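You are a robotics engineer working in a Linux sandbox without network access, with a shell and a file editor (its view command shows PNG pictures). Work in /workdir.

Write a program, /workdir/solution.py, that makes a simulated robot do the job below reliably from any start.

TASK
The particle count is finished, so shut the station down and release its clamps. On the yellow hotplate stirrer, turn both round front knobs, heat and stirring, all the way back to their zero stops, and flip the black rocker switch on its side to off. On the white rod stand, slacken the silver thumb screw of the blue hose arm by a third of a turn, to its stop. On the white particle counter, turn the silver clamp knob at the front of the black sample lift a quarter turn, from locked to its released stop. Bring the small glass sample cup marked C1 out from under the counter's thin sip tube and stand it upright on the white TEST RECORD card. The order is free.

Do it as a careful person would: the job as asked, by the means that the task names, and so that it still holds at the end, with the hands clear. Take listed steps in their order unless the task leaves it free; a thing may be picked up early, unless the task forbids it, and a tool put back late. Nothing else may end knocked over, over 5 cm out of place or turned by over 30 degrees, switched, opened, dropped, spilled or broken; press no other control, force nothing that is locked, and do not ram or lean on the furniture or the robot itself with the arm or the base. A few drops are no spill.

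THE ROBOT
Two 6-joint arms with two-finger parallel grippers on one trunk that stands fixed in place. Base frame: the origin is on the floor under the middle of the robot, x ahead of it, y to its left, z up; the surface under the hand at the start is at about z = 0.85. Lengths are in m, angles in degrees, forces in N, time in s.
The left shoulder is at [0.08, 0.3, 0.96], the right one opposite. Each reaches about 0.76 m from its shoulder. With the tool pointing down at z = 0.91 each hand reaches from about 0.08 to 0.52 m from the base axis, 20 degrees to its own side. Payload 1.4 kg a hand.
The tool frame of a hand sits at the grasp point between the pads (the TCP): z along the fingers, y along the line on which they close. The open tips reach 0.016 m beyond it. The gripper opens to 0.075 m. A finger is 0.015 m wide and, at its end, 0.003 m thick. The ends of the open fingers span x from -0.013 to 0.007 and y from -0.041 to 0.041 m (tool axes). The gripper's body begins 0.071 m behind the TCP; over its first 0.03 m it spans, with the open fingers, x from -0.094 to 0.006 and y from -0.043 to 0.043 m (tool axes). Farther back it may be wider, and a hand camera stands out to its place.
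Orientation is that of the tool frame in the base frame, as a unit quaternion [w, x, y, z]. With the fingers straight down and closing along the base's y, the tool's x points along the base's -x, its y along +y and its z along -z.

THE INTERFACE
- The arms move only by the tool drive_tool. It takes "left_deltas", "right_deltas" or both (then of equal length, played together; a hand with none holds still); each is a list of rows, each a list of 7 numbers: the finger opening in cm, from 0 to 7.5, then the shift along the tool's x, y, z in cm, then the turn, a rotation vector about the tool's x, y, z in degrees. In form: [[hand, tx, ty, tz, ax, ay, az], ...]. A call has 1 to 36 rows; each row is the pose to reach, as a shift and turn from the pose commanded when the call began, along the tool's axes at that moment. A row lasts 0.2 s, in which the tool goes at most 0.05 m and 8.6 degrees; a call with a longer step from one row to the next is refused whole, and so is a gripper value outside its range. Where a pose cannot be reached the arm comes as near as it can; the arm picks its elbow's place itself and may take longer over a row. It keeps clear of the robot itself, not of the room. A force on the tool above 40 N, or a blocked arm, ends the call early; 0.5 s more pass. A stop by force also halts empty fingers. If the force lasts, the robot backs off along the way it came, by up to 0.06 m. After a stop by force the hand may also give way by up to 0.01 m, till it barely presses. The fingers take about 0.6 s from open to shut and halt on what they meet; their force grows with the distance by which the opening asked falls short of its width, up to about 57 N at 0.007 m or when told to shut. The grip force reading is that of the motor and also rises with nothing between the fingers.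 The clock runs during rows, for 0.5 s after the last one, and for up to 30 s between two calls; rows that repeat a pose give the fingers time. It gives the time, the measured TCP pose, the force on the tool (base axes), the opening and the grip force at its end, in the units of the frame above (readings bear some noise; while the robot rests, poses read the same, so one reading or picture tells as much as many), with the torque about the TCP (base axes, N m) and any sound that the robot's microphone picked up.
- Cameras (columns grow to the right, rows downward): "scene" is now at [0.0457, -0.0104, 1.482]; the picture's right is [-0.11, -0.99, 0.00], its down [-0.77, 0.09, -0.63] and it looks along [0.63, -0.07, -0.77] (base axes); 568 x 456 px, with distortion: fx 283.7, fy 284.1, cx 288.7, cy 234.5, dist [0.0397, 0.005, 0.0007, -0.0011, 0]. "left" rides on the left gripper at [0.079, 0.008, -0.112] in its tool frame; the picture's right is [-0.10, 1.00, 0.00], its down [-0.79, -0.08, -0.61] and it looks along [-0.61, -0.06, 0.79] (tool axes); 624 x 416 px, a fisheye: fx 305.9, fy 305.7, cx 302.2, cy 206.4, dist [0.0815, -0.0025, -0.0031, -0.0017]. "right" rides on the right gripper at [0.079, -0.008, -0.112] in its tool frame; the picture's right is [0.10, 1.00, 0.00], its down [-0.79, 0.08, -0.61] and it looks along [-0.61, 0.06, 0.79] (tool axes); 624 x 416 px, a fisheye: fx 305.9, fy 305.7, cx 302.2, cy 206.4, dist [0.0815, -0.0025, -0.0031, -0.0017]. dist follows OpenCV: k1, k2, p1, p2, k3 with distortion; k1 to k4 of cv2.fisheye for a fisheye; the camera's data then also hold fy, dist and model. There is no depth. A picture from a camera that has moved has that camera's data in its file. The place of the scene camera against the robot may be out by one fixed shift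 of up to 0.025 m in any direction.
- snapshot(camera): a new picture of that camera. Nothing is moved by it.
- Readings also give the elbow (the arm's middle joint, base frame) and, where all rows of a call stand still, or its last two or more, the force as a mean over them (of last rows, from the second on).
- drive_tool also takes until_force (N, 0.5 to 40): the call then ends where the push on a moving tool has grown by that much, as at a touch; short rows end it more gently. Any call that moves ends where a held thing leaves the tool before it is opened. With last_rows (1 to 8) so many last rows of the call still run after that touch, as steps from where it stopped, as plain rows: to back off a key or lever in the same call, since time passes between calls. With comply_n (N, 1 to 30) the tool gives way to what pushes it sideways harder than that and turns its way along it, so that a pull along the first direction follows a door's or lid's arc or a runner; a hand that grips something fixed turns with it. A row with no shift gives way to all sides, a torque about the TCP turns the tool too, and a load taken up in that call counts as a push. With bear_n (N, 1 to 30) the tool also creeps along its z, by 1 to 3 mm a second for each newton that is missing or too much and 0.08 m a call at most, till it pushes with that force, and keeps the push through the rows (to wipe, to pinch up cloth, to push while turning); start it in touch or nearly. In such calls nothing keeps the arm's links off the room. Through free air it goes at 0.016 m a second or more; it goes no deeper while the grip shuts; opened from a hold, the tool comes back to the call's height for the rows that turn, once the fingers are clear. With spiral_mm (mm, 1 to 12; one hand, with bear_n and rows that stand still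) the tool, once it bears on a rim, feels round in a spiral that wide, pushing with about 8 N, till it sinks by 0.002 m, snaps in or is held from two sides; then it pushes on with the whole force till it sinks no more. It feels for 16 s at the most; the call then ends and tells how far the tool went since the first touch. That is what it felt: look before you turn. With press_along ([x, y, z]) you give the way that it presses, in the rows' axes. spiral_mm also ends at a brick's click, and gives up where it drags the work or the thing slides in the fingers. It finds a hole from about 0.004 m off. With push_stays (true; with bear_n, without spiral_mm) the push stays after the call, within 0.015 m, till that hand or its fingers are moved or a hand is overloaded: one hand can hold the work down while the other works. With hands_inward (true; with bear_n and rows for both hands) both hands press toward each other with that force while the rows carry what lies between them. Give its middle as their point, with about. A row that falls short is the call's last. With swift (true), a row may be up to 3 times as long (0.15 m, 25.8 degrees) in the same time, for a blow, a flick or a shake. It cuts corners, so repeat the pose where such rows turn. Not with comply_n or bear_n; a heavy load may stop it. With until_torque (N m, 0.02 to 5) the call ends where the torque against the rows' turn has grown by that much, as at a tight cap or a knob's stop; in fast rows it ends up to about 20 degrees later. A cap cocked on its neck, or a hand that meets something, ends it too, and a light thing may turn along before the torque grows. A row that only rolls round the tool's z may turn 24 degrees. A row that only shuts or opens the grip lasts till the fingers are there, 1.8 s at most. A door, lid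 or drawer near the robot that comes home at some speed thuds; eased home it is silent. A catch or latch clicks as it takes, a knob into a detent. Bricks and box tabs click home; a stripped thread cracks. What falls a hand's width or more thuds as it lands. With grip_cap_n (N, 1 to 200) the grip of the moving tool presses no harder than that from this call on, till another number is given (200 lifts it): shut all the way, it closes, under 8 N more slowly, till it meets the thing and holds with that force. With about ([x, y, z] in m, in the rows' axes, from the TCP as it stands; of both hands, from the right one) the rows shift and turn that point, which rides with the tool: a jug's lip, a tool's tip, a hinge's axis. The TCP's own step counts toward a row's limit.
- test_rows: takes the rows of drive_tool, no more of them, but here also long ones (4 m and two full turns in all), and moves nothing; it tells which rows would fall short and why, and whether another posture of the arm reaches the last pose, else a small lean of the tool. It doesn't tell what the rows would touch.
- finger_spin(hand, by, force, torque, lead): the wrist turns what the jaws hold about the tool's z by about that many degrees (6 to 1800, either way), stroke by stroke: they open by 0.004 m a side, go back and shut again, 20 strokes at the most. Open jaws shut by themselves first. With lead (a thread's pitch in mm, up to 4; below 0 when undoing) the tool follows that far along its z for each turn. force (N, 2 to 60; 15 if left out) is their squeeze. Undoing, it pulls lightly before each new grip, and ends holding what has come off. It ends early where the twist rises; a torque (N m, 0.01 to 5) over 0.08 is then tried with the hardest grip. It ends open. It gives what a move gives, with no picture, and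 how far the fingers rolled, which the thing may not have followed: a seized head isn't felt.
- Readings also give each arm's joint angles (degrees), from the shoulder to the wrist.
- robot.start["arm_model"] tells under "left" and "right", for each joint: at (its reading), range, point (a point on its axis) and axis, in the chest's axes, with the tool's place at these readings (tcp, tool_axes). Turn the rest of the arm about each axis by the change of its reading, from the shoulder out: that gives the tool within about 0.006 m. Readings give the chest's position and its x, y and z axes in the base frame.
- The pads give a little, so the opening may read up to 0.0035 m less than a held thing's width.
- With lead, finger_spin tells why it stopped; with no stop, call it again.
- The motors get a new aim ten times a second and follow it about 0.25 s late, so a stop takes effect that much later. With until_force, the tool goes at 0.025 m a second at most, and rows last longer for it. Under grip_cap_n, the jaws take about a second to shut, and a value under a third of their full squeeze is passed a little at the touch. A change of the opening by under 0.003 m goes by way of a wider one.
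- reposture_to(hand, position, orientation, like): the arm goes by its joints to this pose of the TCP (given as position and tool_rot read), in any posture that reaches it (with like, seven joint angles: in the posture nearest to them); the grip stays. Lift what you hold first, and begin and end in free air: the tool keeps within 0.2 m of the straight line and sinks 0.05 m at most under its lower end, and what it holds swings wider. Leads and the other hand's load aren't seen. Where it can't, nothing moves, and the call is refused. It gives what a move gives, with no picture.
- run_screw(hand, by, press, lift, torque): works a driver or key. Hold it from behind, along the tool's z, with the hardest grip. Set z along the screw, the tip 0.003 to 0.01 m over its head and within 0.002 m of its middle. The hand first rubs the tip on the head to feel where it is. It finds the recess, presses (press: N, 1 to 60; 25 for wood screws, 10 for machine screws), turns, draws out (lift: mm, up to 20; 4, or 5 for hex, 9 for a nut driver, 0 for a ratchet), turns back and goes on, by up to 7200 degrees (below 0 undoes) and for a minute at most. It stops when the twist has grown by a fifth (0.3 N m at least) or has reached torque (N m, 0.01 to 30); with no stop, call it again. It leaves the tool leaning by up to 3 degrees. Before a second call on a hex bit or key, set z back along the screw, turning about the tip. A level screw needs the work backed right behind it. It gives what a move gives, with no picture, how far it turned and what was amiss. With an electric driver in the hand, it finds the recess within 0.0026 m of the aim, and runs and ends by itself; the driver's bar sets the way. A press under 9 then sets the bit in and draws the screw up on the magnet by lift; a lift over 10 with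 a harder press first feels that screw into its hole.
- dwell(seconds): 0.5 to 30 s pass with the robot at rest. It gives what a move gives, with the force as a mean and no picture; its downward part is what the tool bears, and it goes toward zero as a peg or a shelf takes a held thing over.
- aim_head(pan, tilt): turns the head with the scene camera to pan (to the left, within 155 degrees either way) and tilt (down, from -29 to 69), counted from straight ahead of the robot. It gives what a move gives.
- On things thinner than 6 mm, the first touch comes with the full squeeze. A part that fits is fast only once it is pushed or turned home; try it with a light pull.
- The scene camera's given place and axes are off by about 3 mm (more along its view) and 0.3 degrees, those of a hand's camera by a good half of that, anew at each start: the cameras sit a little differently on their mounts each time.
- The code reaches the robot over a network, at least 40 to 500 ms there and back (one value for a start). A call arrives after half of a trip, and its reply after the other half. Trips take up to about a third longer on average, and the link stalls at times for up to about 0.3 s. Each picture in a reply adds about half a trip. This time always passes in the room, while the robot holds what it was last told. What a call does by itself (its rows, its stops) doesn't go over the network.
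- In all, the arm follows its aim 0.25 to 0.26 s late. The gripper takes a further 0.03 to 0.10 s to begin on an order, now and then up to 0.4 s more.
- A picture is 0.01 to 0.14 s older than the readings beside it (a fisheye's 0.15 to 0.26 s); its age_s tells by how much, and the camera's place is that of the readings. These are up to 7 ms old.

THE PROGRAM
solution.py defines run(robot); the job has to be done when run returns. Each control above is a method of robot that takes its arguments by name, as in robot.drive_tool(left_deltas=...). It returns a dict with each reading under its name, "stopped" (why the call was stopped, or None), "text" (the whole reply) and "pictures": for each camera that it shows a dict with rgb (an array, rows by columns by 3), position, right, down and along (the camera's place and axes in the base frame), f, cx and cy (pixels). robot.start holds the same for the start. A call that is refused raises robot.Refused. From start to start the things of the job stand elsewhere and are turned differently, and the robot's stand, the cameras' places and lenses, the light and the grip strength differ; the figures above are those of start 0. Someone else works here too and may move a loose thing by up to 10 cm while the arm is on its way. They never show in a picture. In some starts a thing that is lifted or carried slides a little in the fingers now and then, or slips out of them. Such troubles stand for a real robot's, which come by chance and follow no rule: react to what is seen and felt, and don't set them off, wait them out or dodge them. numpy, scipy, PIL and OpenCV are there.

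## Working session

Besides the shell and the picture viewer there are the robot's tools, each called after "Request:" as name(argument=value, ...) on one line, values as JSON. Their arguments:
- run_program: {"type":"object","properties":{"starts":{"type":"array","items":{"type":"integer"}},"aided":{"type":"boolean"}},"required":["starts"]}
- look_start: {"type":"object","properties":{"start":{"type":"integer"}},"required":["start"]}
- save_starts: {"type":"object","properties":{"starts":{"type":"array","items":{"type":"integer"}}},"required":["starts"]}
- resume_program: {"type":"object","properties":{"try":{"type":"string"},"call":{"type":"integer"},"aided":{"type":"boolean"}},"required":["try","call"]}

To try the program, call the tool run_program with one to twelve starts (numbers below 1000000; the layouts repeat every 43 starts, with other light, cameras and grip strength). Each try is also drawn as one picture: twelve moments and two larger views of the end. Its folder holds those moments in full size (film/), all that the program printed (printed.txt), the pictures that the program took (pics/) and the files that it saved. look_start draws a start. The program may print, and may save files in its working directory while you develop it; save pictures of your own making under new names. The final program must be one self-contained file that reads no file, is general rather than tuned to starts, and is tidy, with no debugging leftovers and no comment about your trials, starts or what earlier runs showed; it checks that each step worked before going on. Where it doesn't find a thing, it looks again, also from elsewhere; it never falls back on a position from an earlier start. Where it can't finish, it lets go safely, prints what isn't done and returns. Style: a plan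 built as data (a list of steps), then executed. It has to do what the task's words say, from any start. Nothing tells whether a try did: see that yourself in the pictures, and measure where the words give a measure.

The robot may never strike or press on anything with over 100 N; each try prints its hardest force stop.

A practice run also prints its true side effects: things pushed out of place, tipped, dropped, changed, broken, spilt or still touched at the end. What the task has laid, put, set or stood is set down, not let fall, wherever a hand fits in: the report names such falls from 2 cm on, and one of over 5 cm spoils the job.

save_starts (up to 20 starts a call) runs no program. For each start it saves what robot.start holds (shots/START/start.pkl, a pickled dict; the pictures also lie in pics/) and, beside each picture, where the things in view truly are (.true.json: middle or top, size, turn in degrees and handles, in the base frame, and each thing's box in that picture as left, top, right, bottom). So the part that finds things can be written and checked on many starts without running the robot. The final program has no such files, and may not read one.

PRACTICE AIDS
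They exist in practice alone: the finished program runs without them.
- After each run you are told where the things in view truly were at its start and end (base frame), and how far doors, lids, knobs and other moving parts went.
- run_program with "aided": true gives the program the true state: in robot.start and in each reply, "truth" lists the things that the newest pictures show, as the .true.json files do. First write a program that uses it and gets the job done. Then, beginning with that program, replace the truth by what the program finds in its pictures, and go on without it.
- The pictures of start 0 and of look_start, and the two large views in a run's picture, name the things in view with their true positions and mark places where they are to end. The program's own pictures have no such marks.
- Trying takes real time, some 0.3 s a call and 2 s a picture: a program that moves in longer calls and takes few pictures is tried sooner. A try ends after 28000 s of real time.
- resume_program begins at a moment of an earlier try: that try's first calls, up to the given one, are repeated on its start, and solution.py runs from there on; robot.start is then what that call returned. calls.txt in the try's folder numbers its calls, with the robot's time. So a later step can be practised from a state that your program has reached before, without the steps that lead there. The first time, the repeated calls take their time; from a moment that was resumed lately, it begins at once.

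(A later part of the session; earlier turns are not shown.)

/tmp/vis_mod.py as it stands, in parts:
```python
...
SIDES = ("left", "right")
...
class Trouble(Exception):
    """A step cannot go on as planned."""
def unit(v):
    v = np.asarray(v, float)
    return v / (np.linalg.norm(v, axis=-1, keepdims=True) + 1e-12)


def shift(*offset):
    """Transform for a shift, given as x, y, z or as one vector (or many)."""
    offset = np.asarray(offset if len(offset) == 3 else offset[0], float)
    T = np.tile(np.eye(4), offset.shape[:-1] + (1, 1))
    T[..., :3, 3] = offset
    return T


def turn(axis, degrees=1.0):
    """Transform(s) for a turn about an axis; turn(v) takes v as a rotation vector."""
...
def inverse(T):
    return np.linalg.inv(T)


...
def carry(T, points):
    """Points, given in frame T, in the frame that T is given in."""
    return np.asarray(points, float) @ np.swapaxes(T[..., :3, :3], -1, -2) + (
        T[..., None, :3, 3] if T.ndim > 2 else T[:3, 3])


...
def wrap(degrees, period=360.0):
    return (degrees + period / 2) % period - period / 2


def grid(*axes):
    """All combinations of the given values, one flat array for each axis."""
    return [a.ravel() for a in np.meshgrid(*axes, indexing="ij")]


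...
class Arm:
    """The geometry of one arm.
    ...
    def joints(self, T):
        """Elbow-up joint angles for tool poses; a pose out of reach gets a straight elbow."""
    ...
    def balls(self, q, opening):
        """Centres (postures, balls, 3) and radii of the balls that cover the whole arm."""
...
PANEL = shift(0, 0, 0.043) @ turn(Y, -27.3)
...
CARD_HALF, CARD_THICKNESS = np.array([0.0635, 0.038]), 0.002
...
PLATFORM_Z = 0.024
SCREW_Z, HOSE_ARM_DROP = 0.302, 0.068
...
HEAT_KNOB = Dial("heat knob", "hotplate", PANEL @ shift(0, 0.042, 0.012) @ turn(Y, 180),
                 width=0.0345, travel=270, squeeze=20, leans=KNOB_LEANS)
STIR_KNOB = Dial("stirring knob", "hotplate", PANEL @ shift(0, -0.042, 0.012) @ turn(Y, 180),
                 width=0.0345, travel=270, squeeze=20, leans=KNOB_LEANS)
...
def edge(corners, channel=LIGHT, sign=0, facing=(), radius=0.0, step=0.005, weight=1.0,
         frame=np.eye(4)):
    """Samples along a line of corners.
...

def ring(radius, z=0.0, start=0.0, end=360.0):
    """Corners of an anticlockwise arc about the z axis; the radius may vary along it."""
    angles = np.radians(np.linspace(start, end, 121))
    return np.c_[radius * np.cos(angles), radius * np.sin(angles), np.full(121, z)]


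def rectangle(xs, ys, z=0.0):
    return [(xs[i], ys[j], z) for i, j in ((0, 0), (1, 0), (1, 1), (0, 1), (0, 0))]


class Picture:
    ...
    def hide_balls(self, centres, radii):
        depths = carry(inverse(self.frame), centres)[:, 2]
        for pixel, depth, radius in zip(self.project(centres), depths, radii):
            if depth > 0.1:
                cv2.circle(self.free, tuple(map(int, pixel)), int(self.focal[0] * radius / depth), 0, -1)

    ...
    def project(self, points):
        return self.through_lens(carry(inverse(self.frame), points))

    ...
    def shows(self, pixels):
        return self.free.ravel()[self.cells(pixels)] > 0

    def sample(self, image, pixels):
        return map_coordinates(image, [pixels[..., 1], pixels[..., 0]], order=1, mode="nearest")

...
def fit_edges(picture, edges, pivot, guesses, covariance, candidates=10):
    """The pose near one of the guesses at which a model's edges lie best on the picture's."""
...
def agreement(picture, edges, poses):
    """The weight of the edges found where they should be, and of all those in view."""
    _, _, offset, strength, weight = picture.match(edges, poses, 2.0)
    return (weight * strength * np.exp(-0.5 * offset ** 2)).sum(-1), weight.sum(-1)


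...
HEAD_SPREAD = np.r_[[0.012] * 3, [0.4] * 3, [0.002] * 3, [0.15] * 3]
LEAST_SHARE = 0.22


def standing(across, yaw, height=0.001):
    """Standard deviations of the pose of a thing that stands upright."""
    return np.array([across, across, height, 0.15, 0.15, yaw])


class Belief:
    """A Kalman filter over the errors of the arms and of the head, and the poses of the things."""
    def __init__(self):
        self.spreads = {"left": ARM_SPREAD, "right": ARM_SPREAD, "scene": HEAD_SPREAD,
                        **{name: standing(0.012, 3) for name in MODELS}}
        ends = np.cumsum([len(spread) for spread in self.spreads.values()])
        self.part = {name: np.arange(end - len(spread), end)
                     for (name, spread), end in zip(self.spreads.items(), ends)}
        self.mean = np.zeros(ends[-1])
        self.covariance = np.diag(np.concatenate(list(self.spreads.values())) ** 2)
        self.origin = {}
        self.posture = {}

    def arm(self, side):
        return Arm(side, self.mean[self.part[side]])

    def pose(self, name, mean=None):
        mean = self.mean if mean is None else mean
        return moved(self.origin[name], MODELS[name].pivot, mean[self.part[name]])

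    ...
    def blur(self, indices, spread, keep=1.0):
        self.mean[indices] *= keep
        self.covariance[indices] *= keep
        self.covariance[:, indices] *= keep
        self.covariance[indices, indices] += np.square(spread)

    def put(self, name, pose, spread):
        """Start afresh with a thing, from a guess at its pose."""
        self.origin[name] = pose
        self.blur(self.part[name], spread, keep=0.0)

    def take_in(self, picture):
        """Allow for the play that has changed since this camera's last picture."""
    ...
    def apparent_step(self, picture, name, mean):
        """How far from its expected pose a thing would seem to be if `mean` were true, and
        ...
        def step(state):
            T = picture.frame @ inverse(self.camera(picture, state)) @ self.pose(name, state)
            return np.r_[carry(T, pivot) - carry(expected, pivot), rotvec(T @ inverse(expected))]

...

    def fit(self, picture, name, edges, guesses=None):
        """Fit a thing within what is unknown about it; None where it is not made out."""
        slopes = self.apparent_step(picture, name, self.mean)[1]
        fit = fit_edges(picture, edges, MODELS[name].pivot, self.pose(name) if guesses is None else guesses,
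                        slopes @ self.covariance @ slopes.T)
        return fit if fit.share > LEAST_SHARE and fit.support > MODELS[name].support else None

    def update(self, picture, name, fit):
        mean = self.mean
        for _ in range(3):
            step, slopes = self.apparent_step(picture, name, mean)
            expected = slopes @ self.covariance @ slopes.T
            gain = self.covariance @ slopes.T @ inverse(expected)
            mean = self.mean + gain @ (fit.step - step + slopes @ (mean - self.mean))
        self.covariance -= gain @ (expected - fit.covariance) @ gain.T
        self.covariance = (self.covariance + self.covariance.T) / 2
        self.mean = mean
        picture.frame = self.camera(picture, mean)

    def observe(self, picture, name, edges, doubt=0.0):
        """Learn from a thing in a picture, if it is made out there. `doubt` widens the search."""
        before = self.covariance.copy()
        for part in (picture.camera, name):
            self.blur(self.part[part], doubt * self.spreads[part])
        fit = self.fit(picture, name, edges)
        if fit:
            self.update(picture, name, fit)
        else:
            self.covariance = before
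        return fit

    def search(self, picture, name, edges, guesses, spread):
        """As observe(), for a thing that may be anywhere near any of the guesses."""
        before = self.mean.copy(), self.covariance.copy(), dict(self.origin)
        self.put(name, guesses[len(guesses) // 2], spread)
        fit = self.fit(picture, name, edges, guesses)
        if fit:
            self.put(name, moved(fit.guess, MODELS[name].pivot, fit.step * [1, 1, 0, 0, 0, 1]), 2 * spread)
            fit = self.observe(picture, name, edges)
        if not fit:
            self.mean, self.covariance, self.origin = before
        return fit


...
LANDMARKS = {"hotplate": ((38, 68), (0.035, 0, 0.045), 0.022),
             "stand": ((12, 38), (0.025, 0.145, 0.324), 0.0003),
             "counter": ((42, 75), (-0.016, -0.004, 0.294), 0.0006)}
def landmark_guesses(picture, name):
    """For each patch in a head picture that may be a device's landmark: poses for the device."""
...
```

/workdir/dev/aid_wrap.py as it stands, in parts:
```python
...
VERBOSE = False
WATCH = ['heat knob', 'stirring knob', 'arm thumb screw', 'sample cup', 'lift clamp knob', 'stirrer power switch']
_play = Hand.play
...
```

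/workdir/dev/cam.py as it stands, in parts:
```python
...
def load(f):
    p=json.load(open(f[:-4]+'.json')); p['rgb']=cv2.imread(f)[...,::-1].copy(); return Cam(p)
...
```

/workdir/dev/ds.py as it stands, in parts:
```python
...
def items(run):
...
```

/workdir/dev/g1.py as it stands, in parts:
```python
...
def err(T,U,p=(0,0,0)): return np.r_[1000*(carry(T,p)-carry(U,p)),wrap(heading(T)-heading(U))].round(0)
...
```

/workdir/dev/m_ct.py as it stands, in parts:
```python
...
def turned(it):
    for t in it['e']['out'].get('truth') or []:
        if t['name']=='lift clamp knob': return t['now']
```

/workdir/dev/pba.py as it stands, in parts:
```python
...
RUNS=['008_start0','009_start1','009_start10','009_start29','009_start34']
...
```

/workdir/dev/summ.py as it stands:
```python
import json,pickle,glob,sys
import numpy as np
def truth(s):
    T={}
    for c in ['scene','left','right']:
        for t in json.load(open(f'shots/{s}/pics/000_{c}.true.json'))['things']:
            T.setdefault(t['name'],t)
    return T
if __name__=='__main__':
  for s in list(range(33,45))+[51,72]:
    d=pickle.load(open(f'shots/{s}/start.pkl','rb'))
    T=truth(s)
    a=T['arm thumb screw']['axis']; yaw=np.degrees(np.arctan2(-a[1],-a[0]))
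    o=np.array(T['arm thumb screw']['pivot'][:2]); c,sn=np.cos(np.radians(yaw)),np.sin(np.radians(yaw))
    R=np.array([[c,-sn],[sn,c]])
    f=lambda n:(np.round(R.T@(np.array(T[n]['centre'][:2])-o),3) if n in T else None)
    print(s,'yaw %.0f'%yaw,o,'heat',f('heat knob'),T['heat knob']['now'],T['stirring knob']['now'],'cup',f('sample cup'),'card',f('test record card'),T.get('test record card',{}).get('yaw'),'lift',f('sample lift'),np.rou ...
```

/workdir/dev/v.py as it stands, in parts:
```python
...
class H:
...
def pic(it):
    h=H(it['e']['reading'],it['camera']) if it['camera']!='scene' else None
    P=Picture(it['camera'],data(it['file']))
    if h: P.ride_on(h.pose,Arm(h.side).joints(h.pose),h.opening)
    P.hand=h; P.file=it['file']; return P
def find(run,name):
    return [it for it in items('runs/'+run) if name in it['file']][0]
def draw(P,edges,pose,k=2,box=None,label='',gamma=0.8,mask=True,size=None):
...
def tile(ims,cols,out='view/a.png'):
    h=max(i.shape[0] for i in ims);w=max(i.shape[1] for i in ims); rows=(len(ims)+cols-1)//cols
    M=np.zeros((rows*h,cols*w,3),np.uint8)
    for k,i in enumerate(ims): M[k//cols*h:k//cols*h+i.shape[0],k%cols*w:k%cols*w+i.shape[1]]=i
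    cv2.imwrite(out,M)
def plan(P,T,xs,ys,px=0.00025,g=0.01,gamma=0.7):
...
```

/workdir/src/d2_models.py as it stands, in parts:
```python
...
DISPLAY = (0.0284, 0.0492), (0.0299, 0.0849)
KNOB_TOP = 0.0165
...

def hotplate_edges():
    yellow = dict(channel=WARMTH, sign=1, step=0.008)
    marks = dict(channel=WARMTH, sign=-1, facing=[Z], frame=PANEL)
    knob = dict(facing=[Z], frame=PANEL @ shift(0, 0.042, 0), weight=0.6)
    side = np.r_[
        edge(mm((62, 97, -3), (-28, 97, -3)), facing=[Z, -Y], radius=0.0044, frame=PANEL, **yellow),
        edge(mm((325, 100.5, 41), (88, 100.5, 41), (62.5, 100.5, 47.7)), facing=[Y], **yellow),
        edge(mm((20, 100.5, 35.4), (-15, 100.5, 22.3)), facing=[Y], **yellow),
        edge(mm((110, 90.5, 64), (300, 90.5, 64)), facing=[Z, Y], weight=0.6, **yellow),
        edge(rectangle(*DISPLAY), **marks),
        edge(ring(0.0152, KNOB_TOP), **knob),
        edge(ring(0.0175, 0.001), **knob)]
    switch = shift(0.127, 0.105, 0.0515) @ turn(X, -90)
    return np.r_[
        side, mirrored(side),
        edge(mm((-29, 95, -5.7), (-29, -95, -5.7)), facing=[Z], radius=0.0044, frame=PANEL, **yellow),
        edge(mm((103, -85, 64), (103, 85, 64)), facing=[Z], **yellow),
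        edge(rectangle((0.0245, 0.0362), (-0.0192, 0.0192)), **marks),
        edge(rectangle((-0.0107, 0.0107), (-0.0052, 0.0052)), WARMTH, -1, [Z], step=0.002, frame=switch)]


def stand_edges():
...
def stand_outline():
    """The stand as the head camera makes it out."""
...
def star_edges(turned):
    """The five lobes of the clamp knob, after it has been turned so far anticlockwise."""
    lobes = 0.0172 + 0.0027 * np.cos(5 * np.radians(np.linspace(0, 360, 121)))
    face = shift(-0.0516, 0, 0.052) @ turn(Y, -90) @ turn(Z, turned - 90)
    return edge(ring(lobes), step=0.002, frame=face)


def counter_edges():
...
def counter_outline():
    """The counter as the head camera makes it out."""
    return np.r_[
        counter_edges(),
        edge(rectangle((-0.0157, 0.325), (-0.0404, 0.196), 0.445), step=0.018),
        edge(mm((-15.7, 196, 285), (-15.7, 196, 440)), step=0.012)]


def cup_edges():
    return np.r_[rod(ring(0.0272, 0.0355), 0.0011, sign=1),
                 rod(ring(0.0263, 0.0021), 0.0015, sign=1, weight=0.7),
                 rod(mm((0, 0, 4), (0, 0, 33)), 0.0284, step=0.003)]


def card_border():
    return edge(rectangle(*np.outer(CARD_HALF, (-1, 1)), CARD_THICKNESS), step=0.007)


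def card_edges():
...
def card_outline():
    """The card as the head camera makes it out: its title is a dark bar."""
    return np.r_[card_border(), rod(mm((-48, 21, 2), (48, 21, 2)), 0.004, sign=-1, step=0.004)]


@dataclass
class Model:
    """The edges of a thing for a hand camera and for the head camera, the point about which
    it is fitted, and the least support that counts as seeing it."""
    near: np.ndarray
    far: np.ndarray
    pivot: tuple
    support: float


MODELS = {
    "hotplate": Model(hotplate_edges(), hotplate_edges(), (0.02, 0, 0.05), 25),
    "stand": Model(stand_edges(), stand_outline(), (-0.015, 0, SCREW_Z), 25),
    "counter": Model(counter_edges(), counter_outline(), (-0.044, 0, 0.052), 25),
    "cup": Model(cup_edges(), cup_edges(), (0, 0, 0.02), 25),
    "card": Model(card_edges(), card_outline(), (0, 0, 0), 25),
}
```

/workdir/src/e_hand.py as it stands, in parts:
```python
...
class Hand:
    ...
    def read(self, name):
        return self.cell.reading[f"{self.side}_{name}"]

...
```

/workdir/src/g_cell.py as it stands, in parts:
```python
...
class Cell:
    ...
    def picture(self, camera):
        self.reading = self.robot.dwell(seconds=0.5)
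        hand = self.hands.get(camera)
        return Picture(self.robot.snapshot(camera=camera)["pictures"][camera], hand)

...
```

```bash
cd /workdir && python - <<'E'
s=open('src/d2_models.py').read()
a=s.index('@dataclass\nclass Model')
s=s[:a]+'''@dataclass
class Model:
    """The point about which a thing is fitted; its edges, and the least share of them that
    counts as seeing it, for a hand camera (near) and for the head camera (far)."""
    pivot: tuple
    near: np.ndarray
    near_share: float
    far: np.ndarray
    far_share: float


MODELS = {
    "hotplate": Model((0.02, 0, 0.05), hotplate_edges(), 0.22, hotplate_edges(), 0.33),
    "stand": Model((-0.015, 0, SCREW_Z), stand_edges(), 0.3, stand_outline(), 0.45),
    "counter": Model((-0.044, 0, 0.052), counter_edges(), 0.3, counter_outline(), 0.38),
    "cup": Model((0, 0, 0.02), cup_edges(), 0.35, cup_edges(), 0.6),
    "card": Model((0, 0, 0), card_edges(), 0.3, card_outline(), 0.58),
}


'''
s=s.replace('''def card_border():
    return edge(rectangle(*np.outer(CARD_HALF, (-1, 1)), CARD_THICKNESS), step=0.007)''','''def card_border():
    return edge(rectangle(*np.outer(CARD_HALF, (-1, 1)), CARD_THICKNESS), sign=1, step=0.007)''')
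open('src/d2_models.py','w').write(s)

s=open('src/d3_belief.py').read()
s=s.replace("LEAST_SHARE = 0.22\n","LEAST_SUPPORT = 22\n")
s=s.replace("""        self.posture = {}

""","""        self.posture = {}
        self.star_turned = 0.0

""")
a=s.index('    def fit(self'); b=s.index('    def update(')
s=s[:a]+'''    def fit(self, picture, name, guesses=None):
        """Fit a thing within what is unknown about it; None where it is not made out."""
        model = MODELS[name]
        edges, share = (model.near, model.near_share) if picture.fisheye else (model.far, model.far_share)
        if name == "counter":
            edges = np.r_[edges, star_edges(self.star_turned)]
        slopes = self.apparent_step(picture, name, self.mean)[1]
        fit = fit_edges(picture, edges, model.pivot, self.pose(name) if guesses is None else guesses,
                        slopes @ self.covariance @ slopes.T)
        return fit if fit.share > share and fit.support > LEAST_SUPPORT else None

'''+s[b:]
s=s.replace("def observe(self, picture, name, edges, doubt=0.0)","def observe(self, picture, name, doubt=0.0)").replace("self.fit(picture, name, edges)","self.fit(picture, name)").replace("def search(self, picture, name, edges, guesses, spread)","def search(self, picture, name, guesses, spread)").replace("self.fit(picture, name, edges, guesses)","self.fit(picture, name, guesses)").replace("self.observe(picture, name, edges)","self.observe(picture, name)")
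open('src/d3_belief.py','w').write(s)
E
cat >> src/d4_read.py <<'E'
def brightness(picture, frame, points):
    """Brightness of the picture at points given in `frame`; they must be in plain view."""
    pixels = picture.project(carry(frame, points))
    if picture.shows(pixels).mean() < 0.97:
        raise Trouble("the view is blocked")
    return picture.sample(picture.rgb[..., :2].mean(-1), pixels)


def pointer_angle(picture, hotplate, dial):
    """How far a hotplate knob is from zero, by the dark line on its top."""
    angles = np.arange(-45, 315)
    spokes = np.array([ring(radius, KNOB_TOP, 180, -180, 361)[:-1] for radius in np.linspace(0.007, 0.013, 7)])
    middle = carry(inverse(PANEL), dial.frame[:3, 3]) * [1, 1, 0]
    light = brightness(picture, hotplate @ PANEL @ shift(middle), spokes).mean(0)
    dark = 1 - light / np.maximum(np.roll(light, 25), np.roll(light, -25))
    dark = np.minimum(dark, 1 - light / np.minimum(np.roll(light, 25), np.roll(light, -25)))
    if dark.max() < 0.08:
        raise Trouble(f"the pointer of the {dial.name} cannot be made out")
    weights = np.maximum(dark - 0.6 * dark.max(), 0)
    darkest = angles[np.argmax(dark)]
    return darkest + np.average(wrap(angles - darkest), weights=weights * (np.abs(wrap(angles - darkest)) < 20))


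def display_contrast(picture, hotplate):
    """How strongly figures stand out on the hotplate's displays, for the clearer of the two."""
    (low, high), (inner, outer) = DISPLAY
    x, y = np.meshgrid(np.linspace(low + 0.004, high - 0.004, 12), np.linspace(inner + 0.004, outer - 0.004, 48))
    lights = [brightness(picture, hotplate @ PANEL, np.stack([x, sign * y, 0 * x], -1)) for sign in (1, -1)]
    return max(1 - np.percentile(light, 4) / np.percentile(light, 70) for light in lights)


def star_angle(picture, counter, expected):
    """The turn of the clamp knob; of those that look alike, the nearest to the expected one."""
    angles = expected + np.arange(-36, 36, 2)
    supports = np.array([agreement(picture, star_edges(angle), counter)[0] for angle in angles])
    phase = np.angle(np.sum(supports ** 3 * np.exp(1j * np.radians(5 * (angles - expected)))))
    return expected + np.degrees(phase) / 5


E
python - <<'E'
s=open('/workdir/src/d1_fit.py').read()
s=s.replace('''def ring(radius, z=0.0, start=0.0, end=360.0):''','''def ring(radius, z=0.0, start=0.0, end=360.0, count=121):''').replace("np.linspace(start, end, 121))\n    return np.c_[radius * np.cos(angles), radius * np.sin(angles), np.full(121, z)]","np.linspace(start, end, count))\n    return np.c_[radius * np.cos(angles), radius * np.sin(angles), np.full(count, z)]")
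open('/workdir/src/d1_fit.py','w').write(s)
E
cat > dev/g4.py <<'E'
from g1 import *
import vis_mod
last={}
_fe=vis_mod.fit_edges
def fe(picture,edges,pivot,guesses,cov,**k):
    f=_fe(picture,edges,pivot,guesses,cov,**k); last.update(f=f,m2=f.step@inverse(cov)@f.step,sd=np.sqrt(np.diag(cov))); return f
vis_mod.fit_edges=fe
def rep(tag,ok,t):
    f=last['f']; return '%-9s %s %.2f %3.0f m2 %4.1f step %s sd %s %.1fs'%(tag,'ok ' if ok else 'BAD',f.share,f.support,last['m2'],(f.step*np.r_[[1000]*3,1,1,1]).round(1),(last['sd'][:3]*1000).round(0),time.time()-t)
for r in sys.argv[1:]:
    B=Belief(); its=items('runs/'+r); TR={}; dropped=False
    for it in its:
        P=pic(it); B.take_in(P); name=it['file'][-13:-4]; tr={t['name']:t for t in it['e']['out'].get('truth') or []}
        if it is its[0]:
            for side in SIDES:
                h=H(it['e']['reading'],side); c,rr=Arm(side).balls(Arm(side).joints(h.pose),0.075); P.hide_balls(c[0],rr)
            for n in LANDMARKS:
                t=time.time()
                for g in landmark_guesses(P,n):
                    f=B.search(P,n,g,standing(0.015 if n=='hotplate' else 0.005,4)); print(name,rep(n,f,t))
                    if f: break
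                B.blur(B.part[n],standing(0.006,1.2,0))
            continue
        for l in it['loc']:
            n=l['name']; t=time.time(); extra=''
            if n=='stand' and l['true'][2,3]<0.83 and not dropped:
                dropped=True; B.put('stand',shift(0,0,-0.06)@B.pose('stand'),standing(0.004,1,0.02))
            if n=='cup':
                C=B.pose('counter'); f=B.search(P,n,np.array([C@shift(-0.007,y,PLATFORM_Z) for y in (0.06,0.12)]),standing(0.015,0.1))
                if f: extra=str((1000*(carry(inverse(B.pose('counter')),B.pose('cup')[:3,3])-carry(inverse(TR['counter']),l['true'][:3,3]))).round(1))
            elif n=='card':
                B.put('card',l['true']@shift(0.004,0.005,0)@turn(Z,1),standing(0.01,3)); f=B.observe(P,n)
            else: f=B.observe(P,n)
            TR[n]=l['true']; o=rep(n,f,t)
            if f and n=='hotplate':
                for d in (HEAT_KNOB,STIR_KNOB):
                    try: extra+=' %.0f/%.0f'%(pointer_angle(P,B.pose(n),d),tr[d.name]['now'])
                    except (Trouble,KeyError) as e: extra+=' -'
                try: extra+=' disp %.2f/%s'%(display_contrast(P,B.pose(n)),tr.get('stirrer power switch',{}).get('now'))
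                except Trouble: pass
            if f and n=='counter':
                now=tr['lift clamp knob']['now']; B.star_turned=star_angle(P,B.pose(n),now+10); extra=' star %.0f/%.0f'%(B.star_turned,now)
            print(name,o,extra,flush=True)
    for side in SIDES: print(side,(B.mean[B.part[side]][:12]*np.r_[[1000]*3,[1]*9]).round(1))
    print({n:err(B.pose(n),TR[n]) for n in TR})
E
export OMP_NUM_THREADS=1 OPENBLAS_NUM_THREADS=1; (python dev/g4.py 008_start0 > /tmp/o1 2>&1 & python dev/g4.py 009_start10 > /tmp/o2 2>&1; wait); cat /tmp/o1 /tmp/o2 | sed 's/  */ /g'
```

```text
007_scene hotplate ok 0.44 81 m2 0.1 step [ 1.6 0.6 -3.9 -0. 0.1 -0.4] sd [33. 33. 13.] 1.9s
007_scene stand ok 0.65 136 m2 0.3 step [ 1.7 0.3 -2.7 -0. 0.2 -1. ] sd [15. 16. 6.] 0.7s
007_scene counter ok 0.55 191 m2 1.0 step [ 0.6 -0.6 -3.9 0. -0.1 -0.1] sd [13. 13. 4.] 0.8s
/010_left hotplate ok 0.54 103 m2 2.3 step [-1.9 -2.5 -5.7 -1.8 2.2 2.6] sd [21. 16. 12.] 0.9s 120/120 136/135 disp 0.51/None
/014_left hotplate ok 0.49 79 m2 1.4 step [ 1. 2.2 -0.8 0.1 0.2 -0. ] sd [2. 2. 2.] 0.8s 125/120 145/135 disp 0.61/13.0
/019_left hotplate ok 0.30 48 m2 0.6 step [ 1.1 -0.1 0.4 -0.1 -0. 0. ] sd [2. 1. 2.] 0.9s 107/120 - disp 0.58/13.0
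/048_left hotplate ok 0.54 104 m2 0.4 step [-0.5 -1.1 0. -0.1 0.1 -0.1] sd [2. 2. 2.] 0.9s 3/0 137/135 disp 0.50/None
/052_left hotplate ok 0.55 105 m2 0.1 step [-0.3 -0.2 -0.1 -0. 0.1 -0. ] sd [1. 1. 1.] 0.9s 4/0 137/135 disp 0.51/None
/056_left hotplate ok 0.51 61 m2 0.8 step [1. 1.2 0.5 0.1 0. 0.1] sd [2. 2. 2.] 0.7s - 135/135
/060_left hotplate ok 0.31 35 m2 0.8 step [ 1.1 -0. 0.6 -0. -0. 0. ] sd [2. 1. 1.] 0.8s - 118/135
/088_left hotplate ok 0.54 105 m2 0.7 step [-0.2 1.1 -0.2 -0. 0.1 0.2] sd [2. 2. 2.] 1.0s 5/0 3/0 disp 0.52/None
/092_left hotplate ok 0.46 76 m2 1.4 step [-0.3 1.8 1. -0.1 -0.7 -0.1] sd [3. 3. 3.] 0.8s 270/0 - disp 0.39/13.0
/097_left hotplate ok 0.63 39 m2 0.4 step [-0.2 -0.2 -0.1 -0. -0.3 -0. ] sd [2. 2. 2.] 0.6s - - disp 0.32/13.0
/106_left hotplate ok 0.34 48 m2 0.5 step [ 0.6 0.2 0.5 -0.1 -0.2 -0. ] sd [2. 2. 2.] 0.6s - 225/0 disp 0.29/-12.4
/109_left hotplate ok 0.54 105 m2 0.3 step [-0.7 -0.1 -0.4 -0. 0.2 0.1] sd [2. 2. 1.] 0.5s 3/0 2/0 disp 0.09/-12.4
/113_left stand ok 0.63 138 m2 2.1 step [ 9.1 0.5 -3.1 -0.2 0.3 0.6] sd [9. 8. 3.] 0.5s 
/116_left stand ok 0.58 118 m2 0.9 step [ 1.6 -0.5 -1.3 -0.1 0.1 0.4] sd [3. 2. 2.] 0.5s 
/122_left stand ok 0.53 108 m2 5.7 step [ 2.5 2.7 -0. -0.1 0.1 0.3] sd [2. 2. 2.] 0.5s 
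136_right counter ok 0.71 138 m2 2.5 step [ 3.5 -6.3 -10.7 -1.3 2.4 1.3] sd [19. 15. 15.] 0.8s star 0/0
140_right cup ok 0.82 110 m2 0.1 step [ 0. -0. -0.4 0.2 0.2 0.1] sd [31. 31. 3.] 0.6s [-0.4 -1.5 -0.2]
143_right card ok 0.47 105 m2 0.8 step [ 6.6 7.8 0.2 0.2 0. -0.3] sd [12. 12. 3.] 0.4s 
147_right counter ok 0.70 122 m2 2.9 step [ 1.6 -4. -0.4 -0.1 0.2 -0.2] sd [3. 3. 2.] 0.5s star -0/0
147_right cup ok 0.77 99 m2 0.1 step [-0. -0. -0.1 0.1 0.1 0. ] sd [30. 30. 2.] 0.5s [ 0.7 -0.4 -0.2]
151_right cup ok 0.68 83 m2 0.0 step [-0. -0. 0. 0. 0. -0.] sd [30. 30. 3.] 0.8s [1.3 0.9 0. ]
186_right card ok 0.40 88 m2 0.6 step [ 6.3 5.6 0. 0. -0. -0.7] sd [11. 11. 2.] 0.5s 
190_right counter ok 0.77 148 m2 0.5 step [-0.7 -1.1 0.2 -0.1 0. -0.1] sd [2. 2. 2.] 0.6s star -0/-0
193_right counter ok 0.64 146 m2 2.3 step [ 0.2 -0.2 -2.9 -0.4 0.3 0.4] sd [3. 2. 2.] 0.7s star -0/-0
196_right counter ok 0.60 136 m2 0.8 step [ 0.6 0.3 -0.4 -0.2 0.2 0.1] sd [2. 1. 1.] 0.7s star 0/-0
214_right counter ok 0.59 115 m2 0.4 step [-0.6 -0.7 0.5 0. 0. -0.1] sd [2. 2. 2.] 0.6s star 90/90
left [-7.2 -1. 1.9 -0.1 0. -0.2 -0.4 -0. 0.2 -2.4 -1.9 2.8]
right [-9.1 0.1 0.9 -0.1 -0.3 0.1 0.1 -0.2 0.1 -2. 0.2 2.4]
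{'hotplate': array([ 0., 1., 1., -0.]), 'stand': array([-4., 2., -0., 0.]), 'counter': array([ 1., 2., -1., 0.]), 'cup': array([ 3., 3., -1., -0.]), 'card': array([-2., 2., 0., 0.])}
007_scene hotplate ok 0.41 76 m2 0.3 step [ 1. 0.5 7.5 0. -0.1 0.2] sd [33. 33. 13.] 1.3s
007_scene stand ok 0.69 155 m2 0.3 step [ 2.2 -0. -2.3 -0.1 0.2 -0.2] sd [15. 16. 8.] 0.5s
007_scene counter ok 0.51 178 m2 0.9 step [ 1.4 -0.4 -3.9 -0. -0. -0.9] sd [13. 13. 4.] 0.6s
/011_left hotplate ok 0.56 88 m2 3.4 step [26. -0.9 21.4 -1.3 -5.6 1.8] sd [20. 16. 14.] 1.0s 121/120 -
/014_left hotplate ok 0.28 71 m2 2.5 step [-1. 3.1 -1.6 0.6 0.3 0.8] sd [2. 2. 2.] 0.8s 105/120 135/135 disp 0.55/13.0
/019_left hotplate ok 0.35 79 m2 2.0 step [-1.3 0.5 -1. 0.2 -0.4 -0.2] sd [2. 2. 2.] 0.8s 116/120 146/135
/046_left hotplate ok 0.56 99 m2 1.0 step [-0.4 -1.8 -0.1 -0.2 0. -0.2] sd [2. 2. 2.] 0.8s 10/2 137/135
/050_left hotplate ok 0.57 95 m2 0.5 step [ 0. 0.8 0.2 0. -0. 0.1] sd [1. 1. 1.] 0.7s 11/2 135/135
/054_left hotplate ok 0.31 42 m2 0.6 step [ 1.5 -0.2 0.8 0. -0.3 -0.1] sd [2. 2. 2.] 0.7s - 133/135
/061_left hotplate ok 0.32 40 m2 0.6 step [ 1. 0. 0.3 0. -0.1 -0.1] sd [1. 1. 1.] 0.7s 9/2 -
/092_left hotplate ok 0.56 103 m2 0.9 step [ 0.3 1.4 0.4 -0. -0. 0.3] sd [2. 2. 2.] 0.7s 11/2 7/0
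/095_left hotplate BAD 0.20 21 m2 0.6 step [-0.3 0.6 -1.4 0.2 -0.4 0.1] sd [3. 2. 3.] 0.6s 
/101_left hotplate BAD 0.33 8 m2 0.5 step [-0.6 1. 0.6 0.1 -0.3 -0. ] sd [3. 3. 3.] 0.9s 
/112_left hotplate BAD 0.20 31 m2 0.7 step [-1.1 1.1 -0.2 0.2 -0.5 -0. ] sd [3. 3. 3.] 0.6s 
/116_left hotplate ok 0.57 93 m2 0.3 step [-0.6 -0.6 -0.2 -0.1 -0. -0.1] sd [2. 2. 2.] 0.5s 9/2 4/0
/119_left stand ok 0.59 116 m2 0.6 step [ 2.9 -2.6 -0.6 -0.2 0. -1. ] sd [9. 9. 3.] 0.5s 
125_right stand ok 0.65 140 m2 3.5 step [14.6 1.6 8.8 -0.4 -1.7 -0.7] sd [12. 14. 20.] 0.6s 
128_right stand ok 0.61 116 m2 0.3 step [ 1.2 0.1 0.2 -0. -0.1 -0. ] sd [2. 2. 3.] 0.4s 
145_right stand ok 0.45 68 m2 1.7 step [ -0.7 7.5 -10.8 0.1 0.1 1. ] sd [ 7. 7. 20.] 0.4s 
149_right stand ok 0.58 117 m2 1.6 step [ 2.4 1.2 -2.3 0.1 0.1 0.6] sd [5. 3. 2.] 0.3s 
152_right stand ok 0.55 91 m2 2.6 step [ 1.6 -2.3 -0.1 -0.1 0. -0.2] sd [2. 2. 2.] 0.5s 
172_right stand ok 0.57 123 m2 1.2 step [-1. 1.1 0.6 -0. -0. 0.4] sd [2. 2. 2.] 0.5s 
176_right stand ok 0.55 96 m2 0.5 step [ 0.1 1.2 0.2 0. -0.1 0.1] sd [2. 2. 2.] 0.5s 
180_right stand ok 0.47 78 m2 1.4 step [ 0.7 1.5 -0.4 0.1 0. 0.2] sd [2. 2. 1.] 0.5s 
195_right counter ok 0.64 122 m2 2.5 step [-6.4 -3. 1.6 -1. -0. -0.5] sd [9. 8. 4.] 0.6s star 0/0
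198_right cup ok 0.83 112 m2 0.2 step [-0.1 -0. 0.9 -0.2 -0.1 -0. ] sd [30. 30. 3.] 0.9s [0.2 0.2 0.5]
201_right card ok 0.53 119 m2 5.9 step [-24.1 -5.2 1.4 0. -0.1 -1. ] sd [11. 11. 3.] 0.7s 
205_right counter ok 0.70 112 m2 0.8 step [ 0.3 -1. 1.6 -0.3 -0.1 -0. ] sd [3. 2. 2.] 0.6s star 0/0
205_right cup ok 0.83 111 m2 0.0 step [-0.1 0. -0.1 -0. 0. -0. ] sd [30. 30. 2.] 0.5s [-0.2 0. -0.1]
209_right cup ok 0.77 97 m2 0.0 step [-0. 0. -0.1 -0.1 -0.1 -0. ] sd [30. 30. 3.] 0.5s [ 0.2 -1. -0.1]
/245_left card ok 0.44 99 m2 5.4 step [-22.8 -8.9 0.1 -0.1 0.2 -1.4] sd [11. 11. 2.] 0.4s 
249_right counter ok 0.74 139 m2 3.3 step [ 0.4 2.4 -0.5 -0.4 0.1 0.3] sd [2. 2. 2.] 0.6s star -0/-0
253_right counter ok 0.60 141 m2 3.6 step [-3.1 0.9 -1.4 -0.6 -0.3 -0. ] sd [2. 2. 2.] 0.5s star -1/-0
256_right counter ok 0.56 127 m2 3.3 step [ 0.4 2.2 0.1 -0.2 -0.1 0.1] sd [1. 1. 1.] 0.7s star -0/-0
275_right counter ok 0.57 109 m2 1.2 step [-0.4 -1.8 0.1 -0.2 0.1 -0.2] sd [2. 2. 2.] 0.4s star 90/90
left [ 7.9 -0.6 -0.1 0.1 0.1 0. 0.1 0.5 0.1 4.8 1.5 1.3]
right [-9.7 -2.2 -0.3 -0.1 -0.4 -0.1 -0.1 0.2 0.2 1.8 0.1 1.9]
{'hotplate': array([-8., -8., 0., 0.]), 'stand': array([-15., -5., 1., 1.]), 'counter': array([-18., -5., -0., -1.]), 'cup': array([-16., -7., -1., -0.]), 'card': array([-13., -7., -0., -0.])}
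```

```bash
cd /workdir && cat > dev/g5.py <<'E'
from g1 import *
import vis_mod
poses=dict(pickle.load(open('dev/hp.pkl','rb'))[1])
from pba import RUNS
V=[]
for r in RUNS:
    for it in items('runs/'+r):
        if it['file'] in poses:
            tr={t['name']:t for t in it['e']['out'].get('truth') or []}
            V.append((it,pic(it),poses[it['file']],tr))
ims=[]
for z in (0.0165,0.0175,0.0185,0.0195):
    vis_mod.KNOB_TOP=z; E=[]
    for it,P,T,tr in V:
        for d in (HEAT_KNOB,STIR_KNOB):
            if d.name in tr:
                try: E.append((wrap(pointer_angle(P,T,d)-tr[d.name]['now']),tr[d.name]['now'],'inspect' in it['e']['where']))
                except Trouble: pass
    E=np.array(E); top=E[:,2]>0
    print(z,len(E),'top zero',E[top&(E[:,1]<10),0].round(0),'top high',E[top&(E[:,1]>10),0].round(0),'other',np.median(np.abs(E[~top,0])).round(1))
for it,P,T,tr in V:
    if 'start10' in it['file'] and it['file'][-12:-9] in('046','092'):
        ims.append(plan(P,T@PANEL@shift(0,0,0.0165)@turn(Z,-90),(-0.07,0.07),(-0.025,0.025),px=0.00022,gamma=1.2))
for n in ('095','101','112'):
    it=find('009_start10',n+'_'); P=pic(it); ims.append(draw(P,hotplate_edges(),poses[it['file']],k=1,gamma=0.7))
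tile(ims[2:]+ims[:2],3)
E
python dev/g5.py
```

```text
0.0165 57 top zero [ 3.  4.  4.  2.  2.  7.  8.  8.  4.  4.  3.  4.  2. 12. 11. 12. 11.] top high [ 0.  1.  1.  1. -1.  0.  3.  1.  4.  0.  2.  2. -1.  0.  0.  1.  1.  0. -0.  0.] other 9.7
0.0175 58 top zero [1. 2. 2. 2. 2. 5. 6. 5. 3. 2. 1. 2. 2. 7. 7. 7. 8.] top high [ 1. -0. -0. -0.  0. -1.  1. -0.  2. -0.  0.  0. -0. -1. -1. -1.  1. -1. -2. -2.] other 6.0
0.0185 58 top zero [-0.  0.  0.  2.  1.  2.  3.  3.  3. -0. -1.  0.  2.  3.  2.  2.  5.] top high [ 1. -2. -1. -2.  2. -1. -1. -1. -0. -0. -2.  0. -2. -2. -2.  1. -3. -4. -3.] other 3.1
0.0195 59 top zero [-2. -2. -1.  2.  1. -0.  0.  0.  2. -2. -3. -2.  1. -2. -2. -3.  3.] top high [ 2. -3. -3. -3.  3. -2. -3. -2. -2. -0. -4.  1. -4. -4. -3.  1. -5. -5. -5.] other 5.1
```

View /workdir/view/a.png

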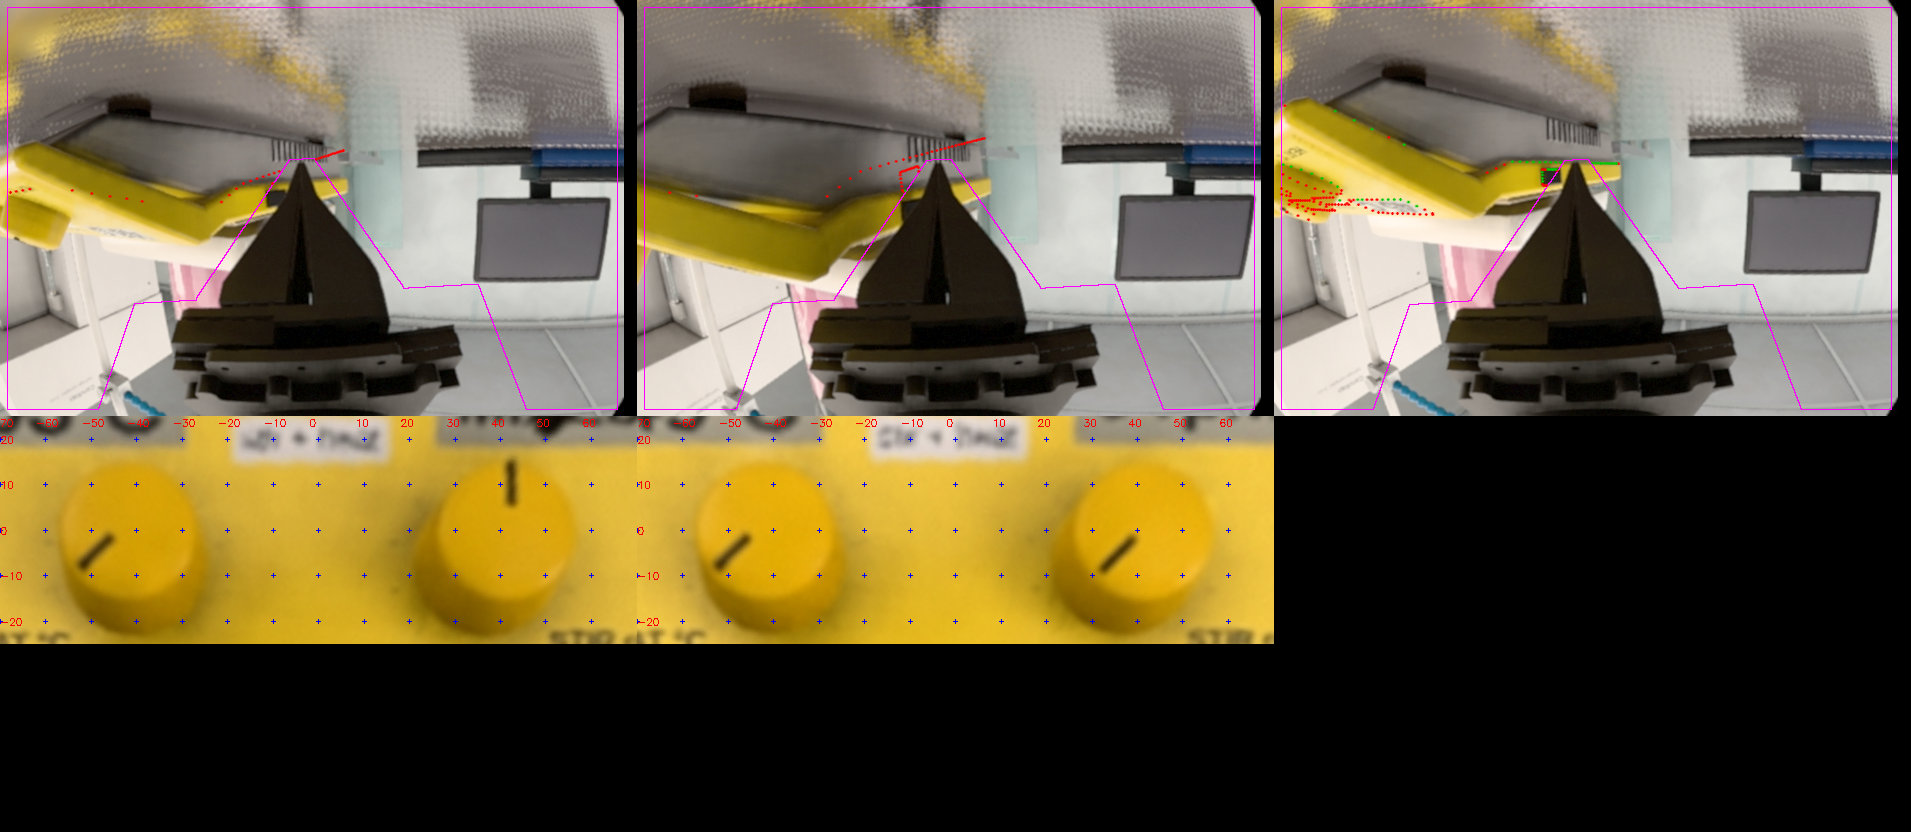

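```bash
cd /workdir && python - <<'E'
s=open('src/d4_read.py').read()
a=s.index('def pointer_angle'); b=s.index('def display_contrast')
s=s[:a]+'''def pointer_angle(picture, hotplate, dial):
    """How far a hotplate knob is from zero, by the direction of the dark line on its top."""
    points = np.transpose(grid(*[np.linspace(-0.015, 0.015, 76)] * 2))
    points = points[np.hypot(*points.T) < 0.0145]
    top = hotplate @ dial.frame @ shift(0, 0, -0.0067) @ turn(Y, 180)
    light = brightness(picture, top, np.c_[points, np.zeros(len(points))])
    dark = 1 - light / np.median(light)
    weights = np.maximum(dark - 0.55 * dark.max(), 0)
    middle = np.average(points, axis=0, weights=weights + 1e-12)
    variances, axes = np.linalg.eigh(np.cov(points.T, aweights=weights + 1e-12))
    way = axes[:, 1] * np.sign(axes[:, 1] @ middle)
    if dark.max() < 0.15 or variances[0] > 0.3 * variances[1] or way @ unit(middle) < 0.95:
        raise Trouble(f"the pointer of the {dial.name} cannot be made out")
    way += unit(middle)
    return 135 - np.degrees(np.arctan2(way[1], way[0]))


'''+s[b:]
open('src/d4_read.py','w').write(s)
s=open('src/d1_fit.py').read()
s=s.replace('''def ring(radius, z=0.0, start=0.0, end=360.0, count=121):''','''def ring(radius, z=0.0, start=0.0, end=360.0):''').replace("end, count))","end, 121))").replace("np.full(count, z)]","np.full(121, z)]")
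open('src/d1_fit.py','w').write(s)
E
cat > dev/g5.py <<'E'
from g1 import *
poses=dict(pickle.load(open('dev/hp.pkl','rb'))[1])
from pba import RUNS
E=[];bad=[]
for r in RUNS:
    for it in items('runs/'+r):
        if it['file'] in poses:
            tr={t['name']:t for t in it['e']['out'].get('truth') or []}; P=pic(it);T=poses[it['file']]; top='inspect' in it['e']['where']
            for d in (HEAT_KNOB,STIR_KNOB):
                if d.name in tr:
                    try: E.append((wrap(pointer_angle(P,T,d)-tr[d.name]['now']),tr[d.name]['now'],top))
                    except Trouble as e:
                        if top: bad.append((it['file'],str(e)))
            if top: print('%.2f'%display_contrast(P,T),end=' ') if P.shows(P.project(carry(T@PANEL,[(0.04,0.08,0),(0.04,-0.08,0)]))).all() else 0
E=np.array(E); top=E[:,2]>0
print(len(E),'top zero',E[top&(E[:,1]<10),0].round(0),'top high',E[top&(E[:,1]>10),0].round(0),'other',E[~top,0].round(0),bad)
E
python dev/g5.py
```

```text
0.51 0.50 0.52 0.52 0.60 0.58 0.60 Traceback (most recent call last):
  File "/workdir/dev/g5.py", line 14, in <module>
    if top: print('%.2f'%display_contrast(P,T),end=' ') if P.shows(P.project(carry(T@PANEL,[(0.04,0.08,0),(0.04,-0.08,0)]))).all() else 0
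                         ~~~~~~~~~~~~~~~~^^^^^
  File "/tmp/vis_mod.py", line 920, in display_contrast
    lights = [brightness(picture, hotplate @ PANEL, np.stack([x, sign * y, 0 * x], -1)) for sign in (1, -1)]
              ~~~~~~~~~~^^^^^^^^^^^^^^^^^^^^^^^^^^^^^^^^^^^^^^^^^^^^^^^^^^^^^^^^^^^^^^^
  File "/tmp/vis_mod.py", line 895, in brightness
    raise Trouble("the view is blocked")
vis_mod.Trouble: the view is blocked
```

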